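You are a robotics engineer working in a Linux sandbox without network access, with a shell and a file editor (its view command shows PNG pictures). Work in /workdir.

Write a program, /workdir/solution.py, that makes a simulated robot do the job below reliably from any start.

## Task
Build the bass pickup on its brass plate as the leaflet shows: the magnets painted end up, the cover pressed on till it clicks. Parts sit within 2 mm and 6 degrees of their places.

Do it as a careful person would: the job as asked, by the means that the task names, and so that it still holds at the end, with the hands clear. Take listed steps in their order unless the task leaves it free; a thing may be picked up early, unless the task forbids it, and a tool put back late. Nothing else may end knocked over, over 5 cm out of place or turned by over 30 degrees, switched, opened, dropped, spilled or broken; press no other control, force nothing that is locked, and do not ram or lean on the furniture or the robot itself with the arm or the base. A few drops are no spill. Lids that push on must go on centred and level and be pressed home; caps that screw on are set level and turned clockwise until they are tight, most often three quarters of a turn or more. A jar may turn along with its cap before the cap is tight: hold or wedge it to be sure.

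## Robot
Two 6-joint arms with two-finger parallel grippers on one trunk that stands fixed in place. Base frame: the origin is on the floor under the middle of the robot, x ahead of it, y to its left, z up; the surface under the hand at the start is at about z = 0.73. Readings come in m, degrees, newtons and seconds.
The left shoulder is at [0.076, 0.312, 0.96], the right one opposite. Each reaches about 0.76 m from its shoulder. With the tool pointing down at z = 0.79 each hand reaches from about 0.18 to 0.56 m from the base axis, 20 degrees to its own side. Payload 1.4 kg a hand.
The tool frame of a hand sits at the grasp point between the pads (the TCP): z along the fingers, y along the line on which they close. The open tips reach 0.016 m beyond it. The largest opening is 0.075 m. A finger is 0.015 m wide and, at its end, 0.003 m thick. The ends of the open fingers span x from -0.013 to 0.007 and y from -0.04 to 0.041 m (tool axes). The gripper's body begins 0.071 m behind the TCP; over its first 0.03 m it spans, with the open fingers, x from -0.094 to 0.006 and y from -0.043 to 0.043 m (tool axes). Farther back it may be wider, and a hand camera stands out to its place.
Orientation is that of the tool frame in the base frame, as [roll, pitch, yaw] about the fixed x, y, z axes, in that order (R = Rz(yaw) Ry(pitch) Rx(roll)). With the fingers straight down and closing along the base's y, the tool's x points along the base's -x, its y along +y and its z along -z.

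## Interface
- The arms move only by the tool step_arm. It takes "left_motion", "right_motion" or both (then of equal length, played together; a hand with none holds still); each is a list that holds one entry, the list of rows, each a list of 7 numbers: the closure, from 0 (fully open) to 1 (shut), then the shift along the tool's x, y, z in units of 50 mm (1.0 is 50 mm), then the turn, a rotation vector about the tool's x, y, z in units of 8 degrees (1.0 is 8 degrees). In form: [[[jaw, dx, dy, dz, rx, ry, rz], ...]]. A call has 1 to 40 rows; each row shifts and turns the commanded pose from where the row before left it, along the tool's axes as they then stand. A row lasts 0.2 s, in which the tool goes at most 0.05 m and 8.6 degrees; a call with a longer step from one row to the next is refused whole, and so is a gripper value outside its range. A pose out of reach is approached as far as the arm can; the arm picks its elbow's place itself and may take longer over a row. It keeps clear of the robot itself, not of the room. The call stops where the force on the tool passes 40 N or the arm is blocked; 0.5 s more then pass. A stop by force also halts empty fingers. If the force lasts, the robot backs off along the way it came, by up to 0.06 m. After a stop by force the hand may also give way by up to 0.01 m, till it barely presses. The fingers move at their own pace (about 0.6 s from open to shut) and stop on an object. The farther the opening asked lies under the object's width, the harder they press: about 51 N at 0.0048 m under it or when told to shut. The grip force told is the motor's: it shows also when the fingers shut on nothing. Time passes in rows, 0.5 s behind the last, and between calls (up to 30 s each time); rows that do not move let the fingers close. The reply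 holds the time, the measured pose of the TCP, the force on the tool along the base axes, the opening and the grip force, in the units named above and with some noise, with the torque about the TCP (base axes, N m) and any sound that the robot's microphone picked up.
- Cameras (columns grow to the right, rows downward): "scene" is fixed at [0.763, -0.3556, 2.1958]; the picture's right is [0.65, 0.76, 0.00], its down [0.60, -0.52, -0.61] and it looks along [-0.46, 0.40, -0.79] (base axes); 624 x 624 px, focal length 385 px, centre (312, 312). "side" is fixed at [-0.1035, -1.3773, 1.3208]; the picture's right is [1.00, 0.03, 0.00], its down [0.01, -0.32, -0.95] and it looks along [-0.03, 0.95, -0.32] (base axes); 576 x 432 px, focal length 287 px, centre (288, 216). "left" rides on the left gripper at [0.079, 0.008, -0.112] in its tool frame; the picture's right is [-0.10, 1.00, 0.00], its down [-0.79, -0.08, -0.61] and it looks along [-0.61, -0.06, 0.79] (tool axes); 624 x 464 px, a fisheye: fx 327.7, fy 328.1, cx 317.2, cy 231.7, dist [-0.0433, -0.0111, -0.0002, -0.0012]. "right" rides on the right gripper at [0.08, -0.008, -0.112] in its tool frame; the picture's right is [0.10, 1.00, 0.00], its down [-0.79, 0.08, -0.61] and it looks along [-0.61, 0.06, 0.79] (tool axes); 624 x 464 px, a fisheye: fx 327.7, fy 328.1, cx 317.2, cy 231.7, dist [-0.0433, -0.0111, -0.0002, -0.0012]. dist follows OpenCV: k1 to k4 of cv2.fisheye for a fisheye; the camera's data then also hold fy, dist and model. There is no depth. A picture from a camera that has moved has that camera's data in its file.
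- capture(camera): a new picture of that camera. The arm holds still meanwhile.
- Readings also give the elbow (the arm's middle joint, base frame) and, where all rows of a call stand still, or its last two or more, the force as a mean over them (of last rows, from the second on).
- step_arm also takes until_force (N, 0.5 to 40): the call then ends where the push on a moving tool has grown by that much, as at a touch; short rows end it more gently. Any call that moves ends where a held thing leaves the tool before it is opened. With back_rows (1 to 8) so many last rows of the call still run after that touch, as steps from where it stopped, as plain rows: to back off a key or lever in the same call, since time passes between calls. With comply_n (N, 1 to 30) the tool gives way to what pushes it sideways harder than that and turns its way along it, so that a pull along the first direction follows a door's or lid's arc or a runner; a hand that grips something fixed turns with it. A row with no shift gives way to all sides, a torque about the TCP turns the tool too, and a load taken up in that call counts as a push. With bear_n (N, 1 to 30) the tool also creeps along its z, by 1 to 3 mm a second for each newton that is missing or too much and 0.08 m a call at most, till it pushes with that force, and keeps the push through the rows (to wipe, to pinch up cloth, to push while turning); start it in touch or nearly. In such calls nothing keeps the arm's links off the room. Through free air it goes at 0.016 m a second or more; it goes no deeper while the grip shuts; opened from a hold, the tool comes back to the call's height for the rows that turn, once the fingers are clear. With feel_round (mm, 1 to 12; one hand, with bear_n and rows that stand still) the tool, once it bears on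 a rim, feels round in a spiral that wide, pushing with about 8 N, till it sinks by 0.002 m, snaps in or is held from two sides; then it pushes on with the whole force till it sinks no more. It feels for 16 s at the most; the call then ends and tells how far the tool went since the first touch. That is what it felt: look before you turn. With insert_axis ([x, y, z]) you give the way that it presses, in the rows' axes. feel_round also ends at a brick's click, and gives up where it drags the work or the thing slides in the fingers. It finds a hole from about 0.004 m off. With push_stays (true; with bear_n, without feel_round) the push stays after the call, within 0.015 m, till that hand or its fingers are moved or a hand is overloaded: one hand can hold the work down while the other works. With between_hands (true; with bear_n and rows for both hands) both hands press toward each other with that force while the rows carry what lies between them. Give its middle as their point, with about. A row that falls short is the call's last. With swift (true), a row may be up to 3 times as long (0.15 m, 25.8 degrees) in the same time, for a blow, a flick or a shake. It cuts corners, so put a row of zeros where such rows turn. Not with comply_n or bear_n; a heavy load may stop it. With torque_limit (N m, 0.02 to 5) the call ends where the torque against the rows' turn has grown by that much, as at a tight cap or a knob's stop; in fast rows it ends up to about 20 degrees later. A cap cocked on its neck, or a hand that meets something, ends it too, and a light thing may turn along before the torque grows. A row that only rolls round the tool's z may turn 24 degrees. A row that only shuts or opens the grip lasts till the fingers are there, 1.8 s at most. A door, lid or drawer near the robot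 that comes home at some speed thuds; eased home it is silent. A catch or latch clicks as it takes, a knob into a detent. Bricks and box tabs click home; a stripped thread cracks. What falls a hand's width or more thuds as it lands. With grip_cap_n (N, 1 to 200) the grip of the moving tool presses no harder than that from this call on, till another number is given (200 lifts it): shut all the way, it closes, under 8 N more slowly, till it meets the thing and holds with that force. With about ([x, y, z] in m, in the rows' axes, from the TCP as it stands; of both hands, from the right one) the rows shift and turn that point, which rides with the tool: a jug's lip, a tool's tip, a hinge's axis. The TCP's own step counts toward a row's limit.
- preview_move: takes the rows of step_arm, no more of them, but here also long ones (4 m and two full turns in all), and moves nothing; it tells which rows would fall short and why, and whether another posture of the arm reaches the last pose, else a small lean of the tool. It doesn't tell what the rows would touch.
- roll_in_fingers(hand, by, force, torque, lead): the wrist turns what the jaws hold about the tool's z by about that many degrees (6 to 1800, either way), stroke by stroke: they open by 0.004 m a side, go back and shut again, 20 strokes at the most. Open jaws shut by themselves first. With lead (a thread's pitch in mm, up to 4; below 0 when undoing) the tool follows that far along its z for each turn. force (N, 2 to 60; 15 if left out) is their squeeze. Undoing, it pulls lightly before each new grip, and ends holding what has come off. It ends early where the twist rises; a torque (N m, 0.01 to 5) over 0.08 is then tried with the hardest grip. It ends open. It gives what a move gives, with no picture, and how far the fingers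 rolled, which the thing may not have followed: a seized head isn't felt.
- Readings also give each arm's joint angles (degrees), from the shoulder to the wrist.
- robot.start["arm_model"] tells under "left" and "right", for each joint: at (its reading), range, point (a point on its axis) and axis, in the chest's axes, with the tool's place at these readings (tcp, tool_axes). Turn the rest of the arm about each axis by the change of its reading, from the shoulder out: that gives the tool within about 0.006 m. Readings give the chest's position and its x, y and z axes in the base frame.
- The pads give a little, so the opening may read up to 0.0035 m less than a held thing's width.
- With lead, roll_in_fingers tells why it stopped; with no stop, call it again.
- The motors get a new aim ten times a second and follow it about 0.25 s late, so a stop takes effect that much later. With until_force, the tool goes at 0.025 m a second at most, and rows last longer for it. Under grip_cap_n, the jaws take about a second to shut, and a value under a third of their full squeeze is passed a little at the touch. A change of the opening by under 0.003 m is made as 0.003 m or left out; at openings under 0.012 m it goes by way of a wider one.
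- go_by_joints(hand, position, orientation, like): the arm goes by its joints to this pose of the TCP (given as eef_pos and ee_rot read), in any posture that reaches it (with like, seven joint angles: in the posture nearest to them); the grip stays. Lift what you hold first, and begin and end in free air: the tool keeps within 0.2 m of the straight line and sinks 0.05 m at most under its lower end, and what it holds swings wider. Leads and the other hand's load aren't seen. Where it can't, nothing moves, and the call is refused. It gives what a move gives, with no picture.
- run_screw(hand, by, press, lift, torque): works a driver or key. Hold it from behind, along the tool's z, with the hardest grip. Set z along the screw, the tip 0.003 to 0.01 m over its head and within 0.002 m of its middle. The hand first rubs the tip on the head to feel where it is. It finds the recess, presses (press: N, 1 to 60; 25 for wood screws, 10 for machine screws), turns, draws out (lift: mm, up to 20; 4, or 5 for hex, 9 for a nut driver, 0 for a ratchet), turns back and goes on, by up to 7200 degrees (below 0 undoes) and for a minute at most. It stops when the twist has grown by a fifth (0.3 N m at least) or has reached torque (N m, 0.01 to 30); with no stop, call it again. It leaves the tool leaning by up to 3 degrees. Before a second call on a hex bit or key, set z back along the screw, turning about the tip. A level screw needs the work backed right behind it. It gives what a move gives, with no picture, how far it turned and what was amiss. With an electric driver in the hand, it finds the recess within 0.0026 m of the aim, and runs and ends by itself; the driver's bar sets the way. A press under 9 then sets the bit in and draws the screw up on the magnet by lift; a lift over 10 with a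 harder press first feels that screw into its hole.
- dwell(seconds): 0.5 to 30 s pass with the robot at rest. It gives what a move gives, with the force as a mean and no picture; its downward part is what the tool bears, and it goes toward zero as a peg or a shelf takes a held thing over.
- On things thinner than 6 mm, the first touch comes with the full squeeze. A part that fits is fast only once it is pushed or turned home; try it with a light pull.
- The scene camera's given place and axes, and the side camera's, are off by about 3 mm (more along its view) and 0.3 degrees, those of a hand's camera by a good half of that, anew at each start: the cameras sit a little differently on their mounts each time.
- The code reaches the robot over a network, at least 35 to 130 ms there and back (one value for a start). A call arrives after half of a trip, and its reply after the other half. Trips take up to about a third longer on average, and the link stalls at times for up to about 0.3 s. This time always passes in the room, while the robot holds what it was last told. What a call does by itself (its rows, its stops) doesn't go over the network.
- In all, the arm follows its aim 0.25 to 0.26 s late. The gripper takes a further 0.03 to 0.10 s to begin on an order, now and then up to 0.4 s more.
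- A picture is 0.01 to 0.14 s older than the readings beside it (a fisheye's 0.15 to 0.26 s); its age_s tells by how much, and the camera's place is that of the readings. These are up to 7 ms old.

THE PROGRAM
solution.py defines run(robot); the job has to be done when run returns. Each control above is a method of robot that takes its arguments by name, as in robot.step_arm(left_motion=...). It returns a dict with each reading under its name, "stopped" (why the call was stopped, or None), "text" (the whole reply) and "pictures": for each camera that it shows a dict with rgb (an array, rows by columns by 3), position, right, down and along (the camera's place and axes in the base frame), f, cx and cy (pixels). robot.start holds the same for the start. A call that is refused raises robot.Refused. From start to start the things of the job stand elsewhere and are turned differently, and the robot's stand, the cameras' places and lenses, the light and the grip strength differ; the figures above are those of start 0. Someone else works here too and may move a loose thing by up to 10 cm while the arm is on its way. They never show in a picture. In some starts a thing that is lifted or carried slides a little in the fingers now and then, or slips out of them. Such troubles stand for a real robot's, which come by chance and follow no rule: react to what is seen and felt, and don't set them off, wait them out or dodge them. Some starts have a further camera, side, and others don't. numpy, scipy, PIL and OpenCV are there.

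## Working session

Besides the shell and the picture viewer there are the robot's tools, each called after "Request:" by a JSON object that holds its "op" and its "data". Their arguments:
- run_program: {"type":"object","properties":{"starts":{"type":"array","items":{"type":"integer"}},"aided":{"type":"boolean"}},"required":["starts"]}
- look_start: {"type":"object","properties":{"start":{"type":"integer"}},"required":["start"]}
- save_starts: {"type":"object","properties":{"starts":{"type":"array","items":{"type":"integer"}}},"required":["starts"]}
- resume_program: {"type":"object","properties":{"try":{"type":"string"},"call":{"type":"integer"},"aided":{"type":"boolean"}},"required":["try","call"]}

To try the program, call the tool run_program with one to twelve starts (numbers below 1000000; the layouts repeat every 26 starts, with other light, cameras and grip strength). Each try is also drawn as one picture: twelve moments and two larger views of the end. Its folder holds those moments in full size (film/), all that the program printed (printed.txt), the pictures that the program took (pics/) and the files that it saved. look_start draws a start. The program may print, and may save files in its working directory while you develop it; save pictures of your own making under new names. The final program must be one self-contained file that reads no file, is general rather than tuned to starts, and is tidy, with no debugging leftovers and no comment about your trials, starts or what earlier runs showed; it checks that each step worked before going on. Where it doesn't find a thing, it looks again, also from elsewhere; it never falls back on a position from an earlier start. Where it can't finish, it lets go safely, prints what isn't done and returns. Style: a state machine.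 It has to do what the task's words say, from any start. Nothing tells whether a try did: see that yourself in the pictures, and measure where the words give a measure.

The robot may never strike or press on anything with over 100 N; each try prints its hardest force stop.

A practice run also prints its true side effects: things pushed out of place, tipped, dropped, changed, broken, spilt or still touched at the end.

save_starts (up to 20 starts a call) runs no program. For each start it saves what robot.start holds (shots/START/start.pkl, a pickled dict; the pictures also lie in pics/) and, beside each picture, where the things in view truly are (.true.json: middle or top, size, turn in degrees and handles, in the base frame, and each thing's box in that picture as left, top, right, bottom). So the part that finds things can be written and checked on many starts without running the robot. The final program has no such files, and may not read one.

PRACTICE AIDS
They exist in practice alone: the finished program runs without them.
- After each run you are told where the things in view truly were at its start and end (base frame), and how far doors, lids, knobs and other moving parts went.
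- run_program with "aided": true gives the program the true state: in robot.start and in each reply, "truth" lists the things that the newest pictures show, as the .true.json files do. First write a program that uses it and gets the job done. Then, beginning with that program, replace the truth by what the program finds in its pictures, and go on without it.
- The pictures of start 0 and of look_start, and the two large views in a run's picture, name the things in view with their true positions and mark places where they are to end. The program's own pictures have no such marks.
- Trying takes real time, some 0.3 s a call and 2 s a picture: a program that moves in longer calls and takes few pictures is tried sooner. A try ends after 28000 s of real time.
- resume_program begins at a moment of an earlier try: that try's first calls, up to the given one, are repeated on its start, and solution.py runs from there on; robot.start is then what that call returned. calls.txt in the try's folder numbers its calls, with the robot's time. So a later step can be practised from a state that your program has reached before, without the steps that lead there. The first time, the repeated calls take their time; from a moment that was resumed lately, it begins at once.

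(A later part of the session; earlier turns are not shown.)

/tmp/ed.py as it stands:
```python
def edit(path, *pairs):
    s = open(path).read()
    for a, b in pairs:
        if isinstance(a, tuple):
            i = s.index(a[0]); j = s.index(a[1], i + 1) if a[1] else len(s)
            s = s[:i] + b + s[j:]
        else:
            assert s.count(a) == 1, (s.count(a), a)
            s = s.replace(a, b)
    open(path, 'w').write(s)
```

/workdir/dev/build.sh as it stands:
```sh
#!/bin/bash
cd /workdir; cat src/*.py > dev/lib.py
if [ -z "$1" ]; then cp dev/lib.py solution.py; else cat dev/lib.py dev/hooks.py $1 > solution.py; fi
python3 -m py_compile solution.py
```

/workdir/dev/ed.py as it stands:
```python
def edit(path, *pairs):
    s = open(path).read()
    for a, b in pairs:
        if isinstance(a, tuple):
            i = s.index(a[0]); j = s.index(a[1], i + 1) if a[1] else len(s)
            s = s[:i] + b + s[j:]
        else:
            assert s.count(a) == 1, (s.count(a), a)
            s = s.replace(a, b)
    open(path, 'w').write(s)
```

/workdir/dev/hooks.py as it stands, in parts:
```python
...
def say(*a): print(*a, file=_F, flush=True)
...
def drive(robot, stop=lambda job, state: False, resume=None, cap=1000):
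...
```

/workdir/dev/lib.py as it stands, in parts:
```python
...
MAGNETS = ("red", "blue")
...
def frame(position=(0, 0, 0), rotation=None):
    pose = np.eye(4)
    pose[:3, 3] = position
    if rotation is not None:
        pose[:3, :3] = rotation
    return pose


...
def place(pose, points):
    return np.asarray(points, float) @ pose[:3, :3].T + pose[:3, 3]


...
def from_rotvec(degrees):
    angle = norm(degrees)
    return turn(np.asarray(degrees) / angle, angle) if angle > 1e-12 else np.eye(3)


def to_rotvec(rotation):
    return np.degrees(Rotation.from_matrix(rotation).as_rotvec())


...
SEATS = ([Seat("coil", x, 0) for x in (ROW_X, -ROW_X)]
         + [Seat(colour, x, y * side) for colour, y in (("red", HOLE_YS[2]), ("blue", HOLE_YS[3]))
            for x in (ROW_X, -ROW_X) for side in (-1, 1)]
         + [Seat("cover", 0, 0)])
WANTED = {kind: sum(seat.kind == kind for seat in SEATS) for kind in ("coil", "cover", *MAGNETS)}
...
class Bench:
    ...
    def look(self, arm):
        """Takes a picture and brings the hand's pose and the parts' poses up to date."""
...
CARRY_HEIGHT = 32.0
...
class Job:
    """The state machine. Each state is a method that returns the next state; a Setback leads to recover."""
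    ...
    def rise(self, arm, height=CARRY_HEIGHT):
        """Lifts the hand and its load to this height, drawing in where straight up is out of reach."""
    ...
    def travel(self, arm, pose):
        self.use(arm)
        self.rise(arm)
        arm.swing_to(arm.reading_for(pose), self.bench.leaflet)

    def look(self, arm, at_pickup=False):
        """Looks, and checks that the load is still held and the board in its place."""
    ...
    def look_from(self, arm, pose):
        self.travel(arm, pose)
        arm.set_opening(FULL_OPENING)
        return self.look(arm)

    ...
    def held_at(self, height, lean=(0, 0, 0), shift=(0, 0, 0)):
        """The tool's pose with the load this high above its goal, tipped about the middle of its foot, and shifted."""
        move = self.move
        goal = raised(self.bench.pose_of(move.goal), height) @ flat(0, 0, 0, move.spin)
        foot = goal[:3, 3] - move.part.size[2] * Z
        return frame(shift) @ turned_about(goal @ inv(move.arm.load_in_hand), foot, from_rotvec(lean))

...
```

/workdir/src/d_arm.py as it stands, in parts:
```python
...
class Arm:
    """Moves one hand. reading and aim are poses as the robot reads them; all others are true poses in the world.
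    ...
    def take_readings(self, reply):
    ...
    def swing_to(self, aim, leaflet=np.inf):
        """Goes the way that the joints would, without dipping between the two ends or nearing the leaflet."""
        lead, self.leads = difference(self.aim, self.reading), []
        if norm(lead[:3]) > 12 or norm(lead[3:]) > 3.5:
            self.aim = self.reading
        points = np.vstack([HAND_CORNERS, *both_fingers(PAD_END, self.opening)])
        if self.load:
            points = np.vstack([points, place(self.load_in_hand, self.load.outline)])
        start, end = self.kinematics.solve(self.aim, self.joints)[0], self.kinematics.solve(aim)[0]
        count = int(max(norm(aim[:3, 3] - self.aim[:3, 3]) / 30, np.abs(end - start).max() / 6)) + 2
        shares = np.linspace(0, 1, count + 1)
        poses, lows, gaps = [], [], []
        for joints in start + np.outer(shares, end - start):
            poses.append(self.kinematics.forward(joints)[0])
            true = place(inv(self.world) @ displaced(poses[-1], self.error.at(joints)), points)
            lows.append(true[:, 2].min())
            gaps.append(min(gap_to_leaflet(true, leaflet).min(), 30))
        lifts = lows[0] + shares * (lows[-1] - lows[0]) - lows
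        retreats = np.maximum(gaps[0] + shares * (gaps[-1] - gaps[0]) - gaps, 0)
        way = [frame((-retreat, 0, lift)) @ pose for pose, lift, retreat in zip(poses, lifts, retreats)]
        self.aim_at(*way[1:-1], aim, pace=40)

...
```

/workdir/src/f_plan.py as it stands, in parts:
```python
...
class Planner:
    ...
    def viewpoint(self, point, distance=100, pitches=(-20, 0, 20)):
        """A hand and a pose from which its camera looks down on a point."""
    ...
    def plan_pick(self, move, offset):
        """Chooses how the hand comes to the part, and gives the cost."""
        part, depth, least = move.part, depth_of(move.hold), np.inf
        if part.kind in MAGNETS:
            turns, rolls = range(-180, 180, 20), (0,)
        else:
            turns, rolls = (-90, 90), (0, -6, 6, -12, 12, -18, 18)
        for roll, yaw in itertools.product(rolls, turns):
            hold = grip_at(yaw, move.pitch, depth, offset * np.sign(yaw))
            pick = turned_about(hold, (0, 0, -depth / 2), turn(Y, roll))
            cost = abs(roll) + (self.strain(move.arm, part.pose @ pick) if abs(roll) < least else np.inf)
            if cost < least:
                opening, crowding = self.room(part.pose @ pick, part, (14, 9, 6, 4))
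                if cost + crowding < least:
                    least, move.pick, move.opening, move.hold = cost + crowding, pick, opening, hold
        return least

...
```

View /tmp/p.png

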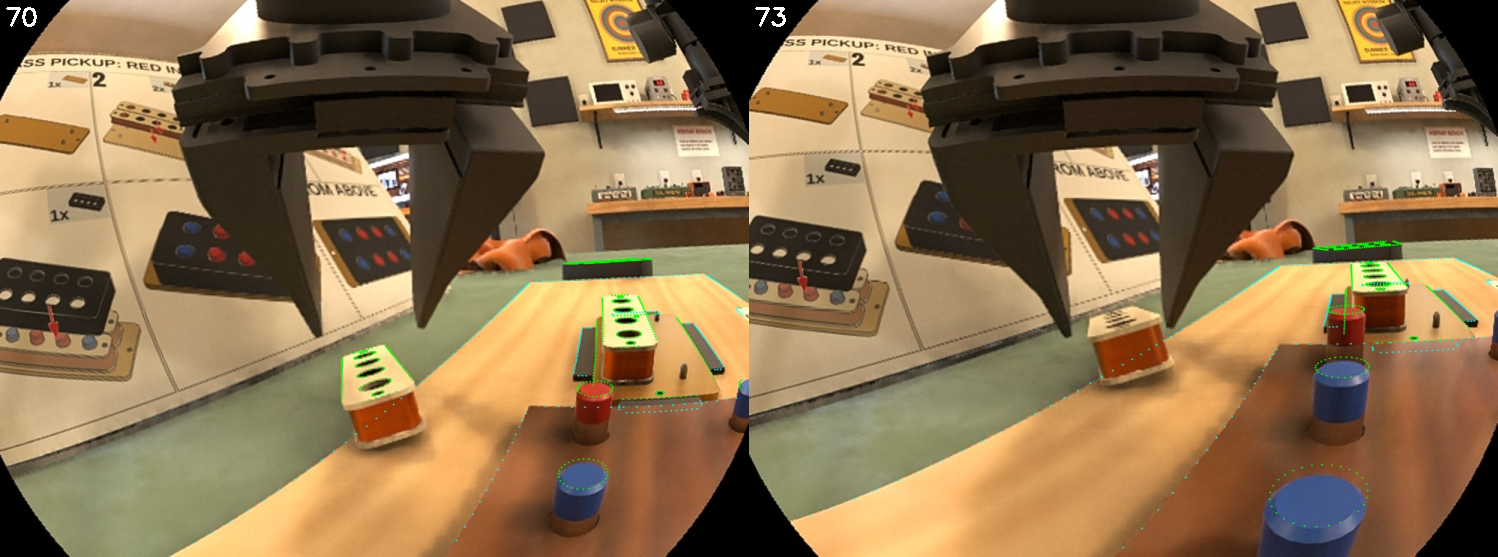

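```bash
cd /workdir && python3 - <<'E'
import sys; sys.path.insert(0,'dev')
from ed import edit
edit('src/d_arm.py',
('''        count = int(max(norm(aim[:3, 3] - self.aim[:3, 3]) / 30, np.abs(end - start).max() / 6)) + 2
''','''        steps = max(norm(aim[:3, 3] - self.aim[:3, 3]) / 30, np.abs(end - start).max() / 6)
        count = int(steps * (1.5 if self.load else 1)) + 2
'''))
edit('src/f_plan.py',
('''            turns, rolls = (-90, 90), (0, -6, 6, -12, 12, -18, 18)
''','''            widest = np.degrees((depth - 2.3) / (part.size[0] / 2))
            turns, rolls = (-90, 90), [roll for roll in (0, -6, 6, -12, 12, -18, 18) if abs(roll) < widest]
'''))
E
grep -n "STATE.*approach.*red" runs/020_start{9,27,42,40}/log.txt | awk -F: '!s[$1]++' | cut -c1-100
cat > dev/r8.py <<'E'
import glob as _g
RNG = np.random.default_rng(int(robot_seed) if (robot_seed := 'SEED').isdigit() else 0)
def play(self, aims, **options):
    k = getattr(self, 'drop_at', None)
    if k is None: return _play(self, aims, **options)
    self.drop_at = None; rows, commanded = [], self.aim; k = int(k * len(aims)); aims = aims[:k + 5]
    if len(aims) > 40: _play(self, aims[:-30]); k -= len(aims) - 30; aims = aims[-30:]; commanded = self.aim
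    for i, aim in enumerate(aims):
        step = inv(commanded) @ aim; row = np.round(np.r_[step[:3, 3] / 50, to_rotvec(step[:3, :3]) / 8], 3)
        commanded = commanded @ frame(row[:3] * 50, from_rotvec(row[3:] * 8)); rows.append([1.0 if i < k else 0.7] + row.tolist())
    self.take_readings(self.robot.step_arm(**{self.side + "_motion": [rows]})); self.aim = commanded; self.closure = 0.7
    say('DROPPED at row', k, 'of', len(aims), 'hand', self.pose[:3, 3])
_play = Arm.play; Arm.play = play
def truth(job):
    w = inv(job.working.world)
    say('TRUE', [(t['name'][0], *place(w, np.array(t['centre']) * 1000).round().astype(int).tolist(), t.get('tilt'), t.get('yaw')) for t in job.robot.truth if 'magnet' in t['name']])
def carry(self):
    move = self.move; arm = move.arm
    self.rise(arm); self.look(arm)
    arm.drop_at = RNG.uniform(0.15, 1)
    self.travel(arm, self.held_at(CARRY_HEIGHT))
    arm.load = None; self.bench.parts.remove(move.part); WANTED[move.part.kind] -= 1; SEATS.remove(move.goal)
    a, pose = self.planner.viewpoint(np.r_[arm.pose[:2, 3], 10.0]); self.look_from(a, pose); truth(self)
    if any(p.kind in MAGNETS for p in self.bench.parts): return self.choose
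    for t in [t for t in self.robot.truth if 'magnet' in t['name']][:5]:
        a, pose = self.planner.viewpoint(place(inv(a.world), np.array(t['centre']) * 1000), 50, [(-20, 0, 20), (20, 0, 36), (-36, -20, 0)][RNG.integers(3)])
        if a: self.look_from(a, pose); truth(self)
    for xy in ((0, -190), (0, 130), (-90, 0)):
        a, pose = self.planner.viewpoint(np.array([*xy, 10.0])); self.look_from(a, pose); truth(self)
Job.carry = carry
def run(robot):
    drive(robot, resume='RESUME')
E
```

```text
runs/020_start9/log.txt:55:STATE 77 t110 approach right red(-24.0 115.0 19.5 y-0.0 t0.0) pitch -16 o
runs/020_start27/log.txt:61:STATE 97 t147 approach left red(-24.0 115.0 19.5 y-0.0 t0.0) pitch -24 o
runs/020_start42/log.txt:65:STATE 95 t137 approach left red(-24.0 115.0 19.5 y-0.0 t0.0) pitch 36 op
runs/020_start40/log.txt:165:STATE 240 t385 approach left red(-24.0 115.0 19.5 y-0.0 t0.0) pitch -24
```

```bash
cd /workdir && cat > dev/res.sh <<'E'
#!/bin/bash
# res.sh devfile RUN CALL STATE [seed]
cd /workdir; f=$(ls /workdir/runs/$2/ck/$(printf %04d $3)_$4.pkl) || exit 1
sed "s#'RESUME'#'$f'#; s#'SEED'#'${5:-0}'#" $1 > /tmp/rr.py; dev/build.sh /tmp/rr.py
E
chmod +x dev/res.sh; dev/res.sh dev/r8.py 020_start9 77 choose 1; cat > dev/r9.py <<'E'
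def run(robot):
    drive(robot, resume='RESUME', cap=1400)
E
tail -3 solution.py
```

```text
Job.carry = carry
def run(robot):
    drive(robot, resume='/workdir/runs/020_start9/ck/0077_choose.pkl')
```

Request:
{"op": "resume_program", "data": {"try": "020_start9", "call": 77, "aided": true}}

```text
start 9: the program ran to its end; ended at 485 s after 229 calls; force stops 0; side effects: none; picture: runs/021_start9/film.png
truly, at the start (base frame, m): wound coil middle [0.586, -0.285, 0.746], turned -61.0 degrees; wound coil middle [0.51, -0.235, 0.746], turned -95.0 degrees; blue pole magnet middle [0.524, 0.047, 0.748], turned -90.0 degrees; red pole magnet middle [0.524, 0.079, 0.749], turned -90.0 degrees; red pole magnet middle [0.476, 0.015, 0.749], turned -90.0 degrees; blue pole magnet middle [0.476, 0.079, 0.748], turned -90.0 degrees; red pole magnet middle [0.524, -0.017, 0.749], turned -90.0 degrees; red pole magnet middle [0.476, 0.047, 0.749], turned -90.0 degrees; blue pole magnet middle [0.476, -0.017, 0.748], turned -90.0 degrees; black pickup cover middle [0.448, -0.235, 0.747], turned -87.0 degrees; brass pickup plate middle [0.5, -0.1, 0.743], turned -90.0 degrees; pickup kit board middle [0.5, -0.1, 0.738], turned -90.0 degrees; yellow band t-shirt middle [0.605, 0.364, 0.765], its own corners (two of the hem, then the upper outer ends) [[0.6, 0.283, 0.732], [0.582, 0.359, 0.731], [0.703, 0.38, 0.731], [0.532, 0.303, 0.733]], the middle of its top edge [0.658, 0.456, 0.732], 17% lying open
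truly, at the end (base frame, m): wound coil middle [0.511, -0.101, 0.749], turned 90.0 degrees; wound coil middle [0.488, -0.101, 0.749], turned -90.0 degrees; blue pole magnet middle [0.5, -0.007, 0.751], turned -84.0 degrees; red pole magnet middle [0.501, -0.116, 0.766], turned -90.0 degrees; red pole magnet middle [0.49, -0.029, 0.751], turned -165.0 degrees; blue pole magnet middle [0.484, -0.002, 0.751], turned -40.0 degrees; blue pole magnet middle [0.501, -0.104, 0.765], turned -91.0 degrees; red pole magnet middle [0.494, -0.077, 0.766], turned -97.0 degrees; red pole magnet middle [0.502, -0.038, 0.749], turned 156.0 degrees; blue pole magnet middle [0.491, -0.059, 0.765], turned -98.0 degrees; black pickup cover middle [0.448, -0.235, 0.747], turned -87.0 degrees; brass pickup plate middle [0.499, -0.1, 0.743], turned -90.0 degrees; pickup kit board middle [0.5, -0.1, 0.738], turned -90.0 degrees; yellow band t-shirt middle [0.605, 0.364, 0.765], its own corners (two of the hem, then the upper outer ends) [[0.6, 0.283, 0.732], [0.582, 0.359, 0.731], [0.703, 0.38, 0.731], [0.532, 0.303, 0.733]], the middle of its top edge [0.658, 0.456, 0.732], 17% lying open; pickup leaflet middle [0.783, -0.081, 0.863], turned -98.0 degrees
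```

```bash
cd /workdir; wc -l src/*.py; ls runs | tail -20
```

```text
  131 src/a_geometry.py
  186 src/b_vision.py
   91 src/c_search.py
  256 src/d_arm.py
  265 src/e_bench.py
  201 src/f_plan.py
  428 src/g_job.py
 1558 total
017_start9
018_start0
018_start11
018_start2
018_start4
018_start6
018_start9
019_start0
019_start1
019_start11
019_start3
019_start6
019_start9
020_start27
020_start4
020_start40
020_start42
020_start43
020_start9
021_start9
```

```bash
cd /workdir; cat src/a_geometry.py src/b_vision.py
```

```text
"""Builds the bass pickup as its leaflet shows.

The steps are: two coils onto the pins of the brass plate, four red magnets into
the inner holes, four blue ones into the outer holes, and the cover pressed on.

The arms' readings are off by degrees and millimetres, so every move that matters
is referred to a picture from the hand's own camera. Edge models of the kit board
and of the parts are fitted to each picture; that gives the true pose of the hand
and of the parts in the board's frame ("world": origin under the middle of the
plate's nest, y along the board toward the magnet rack, z up). Lengths are in
millimetres and angles in degrees unless a name says otherwise.
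"""
import itertools

import cv2
import numpy as np
from numpy.linalg import inv, norm
from scipy.spatial.transform import Rotation

# The kit.
BOARD_TOP_IN_BASE = 739.0
TABLE = -9.0
BOARD_HALF = (94.9, 210.0)
PLATE_HALF, PLATE_TOP = (25.05, 54.1), 2.6
PIN_Y, PIN_TOP = 39.0, 8.0
ROW_X, HOLE_YS = 11.25, (-28.5, -9.5, 9.5, 28.5)
RACK_X, RACK_Y, RACK_TOP = (-44.1, 44.1), (67.0, 195.3), 6.2
RACK_SLOTS = [(x, 83.0 + 32.0 * k) for x in (-24.0, 24.0) for k in range(4)]
MAGNET_RADIUS, PAINT_LENGTH = 4.6, 6.5
SIZES = {"plate": (50.1, 108.2, PLATE_TOP), "coil": (21.0, 86.0, 14.0), "cover": (49.0, 91.2, 16.0),
         "red": (9.5, 9.5, 19.5), "blue": (9.5, 9.5, 17.5)}
MAGNETS = ("red", "blue")
LEAFLET_LEAN = 18.0

# The gripper, in the tool frame. A finger's points are (x, distance behind its pad, z).
FULL_OPENING = 75.0
FINGER_FRONT = np.array([(5.8, 2.85, 16), (5.3, 5.2, 2), (7.9, 8.3, -19), (5.9, 21.7, -45)])
FINGER_BACK = np.array([(-3.5, 0, 16), (-16.9, 0, 3), (-28.4, 0.7, -10), (-50.6, 2.2, -35)])
FINGER_ROOT = np.array([(5, 26, -52), (3, 26, -72), (3, 0, -72), (-84, 0, -62), (-84, 26, -66)])
FINGER_END = np.array([(6.0, 0, 16.0), (-1.0, 0, 16.0)])
PAD_END = np.array([(6.0, 0, 17.0), (-7.5, 0, 17.0)])
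PAD_BACK = np.array([PAD_END[1], (-20, 0, 3), *FINGER_BACK[2:]])
HAND_CORNERS = np.array([(x, y * side, z) for side in (1, -1) for x, y, z in (
    (-94, 43, -71), (6, 43, -71), (-94, 48, -112), (62, 30, -96), (102, 30, -122), (-90, 45, -210), (0, 45, -210))])
GRIP_POINT = np.array([0, 0, 14.0])
JOINT_STIFFNESS = np.array([80, 80, 80, 10, 10, 10])  # N m per radian

X, Y, Z = np.eye(3)


class Setback(Exception):
    """A step didn't work."""


def turn(axis, degrees):
    """The rotation matrix about a unit axis."""
    x, y, z = axis
    k = np.array([[0, -z, y], [z, 0, -x], [-y, x, 0.0]])
    angle = np.radians(degrees)
    return np.eye(3) + np.sin(angle) * k + (1 - np.cos(angle)) * k @ k


def frame(position=(0, 0, 0), rotation=None):
    pose = np.eye(4)
    pose[:3, 3] = position
    if rotation is not None:
        pose[:3, :3] = rotation
    return pose


def flat(x, y, z, yaw=0.0):
    return frame((x, y, z), turn(Z, yaw))


def place(pose, points):
    return np.asarray(points, float) @ pose[:3, :3].T + pose[:3, 3]


def raised(pose, height):
    return frame((0, 0, height)) @ pose


def from_rotvec(degrees):
    angle = norm(degrees)
    return turn(np.asarray(degrees) / angle, angle) if angle > 1e-12 else np.eye(3)


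def to_rotvec(rotation):
    return np.degrees(Rotation.from_matrix(rotation).as_rotvec())


def turned_about(pose, point, rotation):
    return frame(point, rotation) @ frame(-np.asarray(point)) @ pose


def difference(a, b):
    """The shift and the turn about its own origin that take pose b to pose a."""
    return np.r_[a[:3, 3] - b[:3, 3], to_rotvec(a[:3, :3] @ b[:3, :3].T)]


def displaced(pose, change):
    return frame(pose[:3, 3] + change[:3], from_rotvec(change[3:]) @ pose[:3, :3])


def yaw_of(pose):
    return np.degrees(np.arctan2(-pose[0, 1], pose[1, 1]))


def tilt_of(pose):
    return np.degrees(np.arccos(np.clip(pose[2, 2], -1, 1)))


def wrapped(angle, period=360.0):
    return (angle + period / 2) % period - period / 2


def hand_axes(yaw, pitch=0.0, roll=0.0):
    """Fingers down. With yaw 0 the camera is on the robot's side; a positive pitch lowers it."""
    return turn(Z, yaw) @ turn(X, roll) @ turn(Y, -pitch) @ np.diag([-1.0, 1.0, -1.0])


def both_fingers(points, opening):
    """A finger's points in the tool frame, once for each finger."""
    one = np.asarray(points, float) + (0, opening / 2, 0)
    return one, one * (1, -1, 1)


def box_corners(xs, ys, zs):
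    return np.array(list(itertools.product(xs, ys, zs)), float)


# Edge models. A row is: point (3), direction (3), colour weights (3), drop, weight.
# The thing lies left of the direction, and is higher than its surroundings in the
# weighted colour (all weights zero: any contrast). Where a side face shows, the
# outline lies lower by the drop.
GREY = np.array([0.4, 0.45, 0.15])
REDNESS = np.array([1.0, 0.0, 0.0])
PALENESS = np.array([0.0, 0.3, 0.7])
WOODINESS = np.array([1.3, -1.3, 0.0])
WALNUT = np.array([0.0, -1.2, 0.9])
PAINTS = {"red": np.array([0.8, -1.3, 0.0]), "blue": np.array([-1.0, 0.0, 1.1])}
ANY = np.zeros(3)


def line(a, b, colour, count, drop=0.0, weight=1.0):
    a, b = np.asarray(a, float), np.asarray(b, float)
    points = a + np.outer((np.arange(count) + 0.5) / count, b - a)
    return np.hstack([points, np.tile(np.r_[(b - a) / norm(b - a), colour, drop, weight], (count, 1))])


def rectangle(xs, ys, z, colour, counts, margin=1.5, drop=0.0, weight=1.0, without=None):
    (x0, x1), (y0, y1), m = sorted(xs), sorted(ys), margin
    sides = {"-y": ((x0 + m, y0), (x1 - m, y0)), "+x": ((x1, y0 + m), (x1, y1 - m)),
             "+y": ((x1 - m, y1), (x0 + m, y1)), "-x": ((x0, y1 - m), (x0, y0 + m))}
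    return np.vstack([line((*a, z), (*b, z), colour, counts[name[1] == "x"], drop, weight)
                      for name, (a, b) in sides.items() if name != without])


def circle(x, y, z, radius, colour, count, drop=0.0, weight=1.0):
    angles = (np.arange(count) + 0.5) * 2 * np.pi / count
    c, s, zero = np.cos(angles), np.sin(angles), np.zeros(count)
    return np.hstack([np.c_[x + radius * c, y + radius * s, z + zero, -s, c, zero],
                      np.tile(np.r_[colour, drop, weight], (count, 1))])


def centred(half):
    return (-half[0], half[0]), (-half[1], half[1])


BOARD_OUTLINE = rectangle(*centred(BOARD_HALF), -4.0, WOODINESS, (24, 50), 4)
BOARD_EDGES = np.vstack(
    [rectangle(*centred(BOARD_HALF), -0.9, REDNESS, (30, 70), 4, weight=0.6),
     rectangle((-90.1, -76.05), (-65.05, 65.05), 0.0, PALENESS, (4, 30)),
     rectangle(RACK_X, RACK_Y, RACK_TOP, WALNUT, (20, 30), 3, drop=RACK_TOP, weight=0.7)]
    + [rectangle((26 * s, 33.4 * s), (-32.65, 32.65), 1.9, -REDNESS, (3, 24), drop=1.9, without=side)
       for s, side in ((1, "-x"), (-1, "+x"))]
    + [rectangle((-15.25, 15.25), (55 * s, 62.45 * s), 1.9, -REDNESS, (14, 3), drop=1.9, without=side)
       for s, side in ((1, "-y"), (-1, "+y"))])

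# A part's frame has its origin in the middle of its top face and y along its length.
PART_EDGES = {
    "plate": np.vstack([rectangle(*centred(PLATE_HALF), 0, REDNESS, (14, 30), 10)]
                       + [circle(0, y, 0, 1.4, -REDNESS, 10) for y in (-50.5, 50.5)]),
    "coil": np.vstack([rectangle(*centred((10.5, 43.0)), 0, PALENESS, (6, 24), 5, drop=0.6, weight=0.5)]
                      + [circle(0, y, 0, 5.0, -GREY, 18) for y in HOLE_YS]
                      + [circle(0, y, 0, 1.7, -GREY, 10) for y in (-PIN_Y, PIN_Y)]),
    "cover": np.vstack([rectangle(*centred((24.5, 45.65)), 0, -GREY, (16, 30), 5, drop=16.0)]
                       + [circle(x, y, 0, 5.3, ANY, 14, weight=0.8) for x in (-ROW_X, ROW_X) for y in HOLE_YS]),
    **{colour: circle(0, 0, 0, MAGNET_RADIUS, paint, 28, drop=PAINT_LENGTH) for colour, paint in PAINTS.items()}}


def finger_edges(opening):
    chain = np.vstack([FINGER_FRONT[::-1], FINGER_END[:1], FINGER_BACK])
    one, other = both_fingers(chain, opening)
    counts = (12, 10, 10, 2, 4, 8, 8, 8)
    return np.vstack([line(one[i], one[i + 1], -GREY, n) for i, n in enumerate(counts)]
                     + [line(other[i + 1], other[i], -GREY, n) for i, n in enumerate(counts)])


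class Fit:
    """A model's pose, how many of its edge points show, and how many of them the picture bears out."""

    def __init__(self, pose, shown, met):
        self.pose, self.shown, self.met = pose, shown, met
        self.share = met / max(shown, 1)


class View:
    """A picture from a hand camera. pose is the camera's pose in the frame that the models are given in."""

    def __init__(self, picture, pose):
        self.rgb = cv2.GaussianBlur(picture["rgb"].astype(np.float32), (0, 0), 0.7)
        self.focal = np.array([picture["f"], picture["fy"]])
        self.centre = np.array([picture["cx"], picture["cy"]]) - 0.5
        self.distortion = picture["dist"]
        self.pose = pose
        self.located = self.misses_board = False
        height, width = self.rgb.shape[:2]
        self.blind = np.ones((height, width), np.uint8)
        cv2.circle(self.blind, (width // 2, height // 2), int(self.focal[0]), 0, -1)
        cv2.rectangle(self.blind, (0, 0), (width - 1, height - 1), 1, 7)

    def pixels(self, points):
        local = (points - self.pose[:3, 3]) @ self.pose[:3, :3]
        off_axis = np.hypot(local[..., 0], local[..., 1]) + 1e-9
        angle = np.minimum(np.arctan2(off_axis, local[..., 2]), 1.4)
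        k, a2 = self.distortion, angle * angle
        bent = angle * (1 + a2 * (k[0] + a2 * (k[1] + a2 * (k[2] + a2 * k[3]))))
        return local[..., :2] * (bent / off_axis)[..., None] * self.focal + self.centre

    def cover_up(self, mask, points, margin):
        """Marks in the mask what the hull of these points hides."""
        between = np.vstack([points + t * (points[:, None] - points) for t in (0.25, 0.5, 1.0)]).reshape(-1, 3)
        hull = cv2.convexHull(np.round(self.pixels(between)).astype(np.int32))
        cv2.fillConvexPoly(mask, hull, 1)
        cv2.polylines(mask, [hull], True, 1, 2 * margin)

    def hide_gripper(self, tool, opening):
        tip = np.vstack([FINGER_FRONT[:3], FINGER_END, FINGER_BACK[:3]])
        root = np.vstack([FINGER_FRONT[2:], FINGER_BACK[2:], FINGER_ROOT])
        body = box_corners((-94, 3), (-48, 48), (-70, -112))
        for points in (*both_fingers(tip, opening), *both_fingers(root, opening), body):
            self.cover_up(self.blind, place(tool, points), 2)

    @staticmethod
    def is_clear(mask, pixels):
        columns = np.clip(np.round(pixels[..., 0]).astype(int), 0, mask.shape[1] - 1)
        rows = np.clip(np.round(pixels[..., 1]).astype(int), 0, mask.shape[0] - 1)
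        return mask[rows, columns] == 0

    def colours(self, pixels):
        pixels = pixels.astype(np.float32)
        return cv2.remap(self.rgb, pixels[..., 0], pixels[..., 1], cv2.INTER_CUBIC)

    def plan(self, xs, ys, z, mask=None):
        """The picture laid on a level plane: colours and visibility, indexed by x and then y."""
        grid = np.stack(np.meshgrid(xs, ys, [z], indexing="ij"), -1)[:, :, 0]
        pixels = self.pixels(grid)
        return np.maximum(self.colours(pixels), 1), self.is_clear(self.blind if mask is None else mask, pixels)

    def find_edges(self, pose, edges, reach, mask):
        """Seeks each edge point across its edge, up to reach pixels away."""
        eye = place(inv(pose), self.pose[:3, 3])
        local = edges[:, :3].copy()
        facing = (eye[0] - local[:, 0]) * edges[:, 4] - (eye[1] - local[:, 1]) * edges[:, 3] > 0
        local[:, 2] -= facing * edges[:, 9]
        points = place(pose, local)
        pixels = self.pixels(points)
        along = self.pixels(points + 0.1 * edges[:, 3:6] @ pose[:3, :3].T) - pixels
        normals = np.c_[-along[:, 1], along[:, 0]] / (norm(along, axis=1)[:, None] + 1e-9)
        step = 0.5 if reach < 9 else 1.0
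        offsets = np.arange(-reach - 3 * step, reach + 3.1 * step, step)
        profile = self.colours(pixels[:, None] + offsets[:, None] * normals[:, None])
        change = profile[:, :-2] - profile[:, 2:]
        slope = np.where(edges[:, 6:9].any(1)[:, None], np.einsum("nsc,nc->ns", change, edges[:, 6:9]),
                         np.abs(change @ GREY))
        offsets = offsets[1:-1]
        peak = (slope[:, 1:-1] >= slope[:, :-2]) & (slope[:, 1:-1] > slope[:, 2:])
        merit = np.where(peak, slope[:, 1:-1], 0) * np.exp(-0.5 * (offsets[1:-1] / reach) ** 2)
        rows, best = np.arange(len(edges)), merit.argmax(1) + 1
        before, top, after = slope[rows, best - 1], slope[rows, best], slope[rows, best + 1]
        offset = offsets[best] + step / 2 * np.clip((before - after) / np.minimum(before - 2 * top + after, -1e-6), -1, 1)
        found = pixels + normals * offset[:, None]
        shown = self.is_clear(mask, pixels)
        usable = shown & self.is_clear(mask, found) & (merit.max(1) > 2.0)
        return local, found, normals, usable * np.clip(top / 10, 0, 1) * edges[:, 10], shown

    def fit(self, pose, edges, reaches, spread, mask=None, pivot=None):
        """Moves a model onto the picture's edges.

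        spread tells how far the given pose may be off: along and about the axes of the
        frame pivot (by default the model's own). The fit also allows for bright areas
        spreading into dark ones by a fraction of a pixel.
        """
        mask = self.blind if mask is None else mask
        pivot = pose if pivot is None else pivot
        within = inv(pivot) @ pose
        stiffness = np.diag(1 / np.r_[spread, 0.25] ** 2)
        bright = np.sign(edges[:, 6:9].sum(1)) * (np.abs(edges[:, 6:9].sum(1)) > 0.7)
        change = np.zeros(7)
        for reach in reaches:
            local, found, normals, weights, shown = self.find_edges(pose, edges, reach, mask)
            for scale in (reach / 2, reach / 4, reach / 6, reach / 6):
                points = place(pose, local)
                pixels = self.pixels(points)
                misses = ((pixels - found) * normals).sum(1) + bright * change[6]
                slopes = np.stack([((self.pixels(points + 0.01 * axis) - pixels) * normals).sum(1)
                                   for axis in np.eye(3)], 1) / 0.01
                arms = points - place(pivot, change[:3])
                jacobian = np.c_[slopes @ pivot[:3, :3], np.radians(np.cross(arms, slopes)) @ pivot[:3, :3], bright]
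                trust = weights ** 2 / (1 + (misses / max(scale, 0.4)) ** 2) ** 2 / max(reach / 4, 0.5) ** 2
                change -= np.linalg.solve((jacobian.T * trust) @ jacobian + stiffness,
                                          (jacobian.T * trust) @ misses + stiffness @ change)
                pose = pivot @ frame(change[:3], from_rotvec(change[3:6])) @ within
        return Fit(pose, int(shown.sum()), int(((weights > 0) & (np.abs(misses) < 0.7)).sum()))
```

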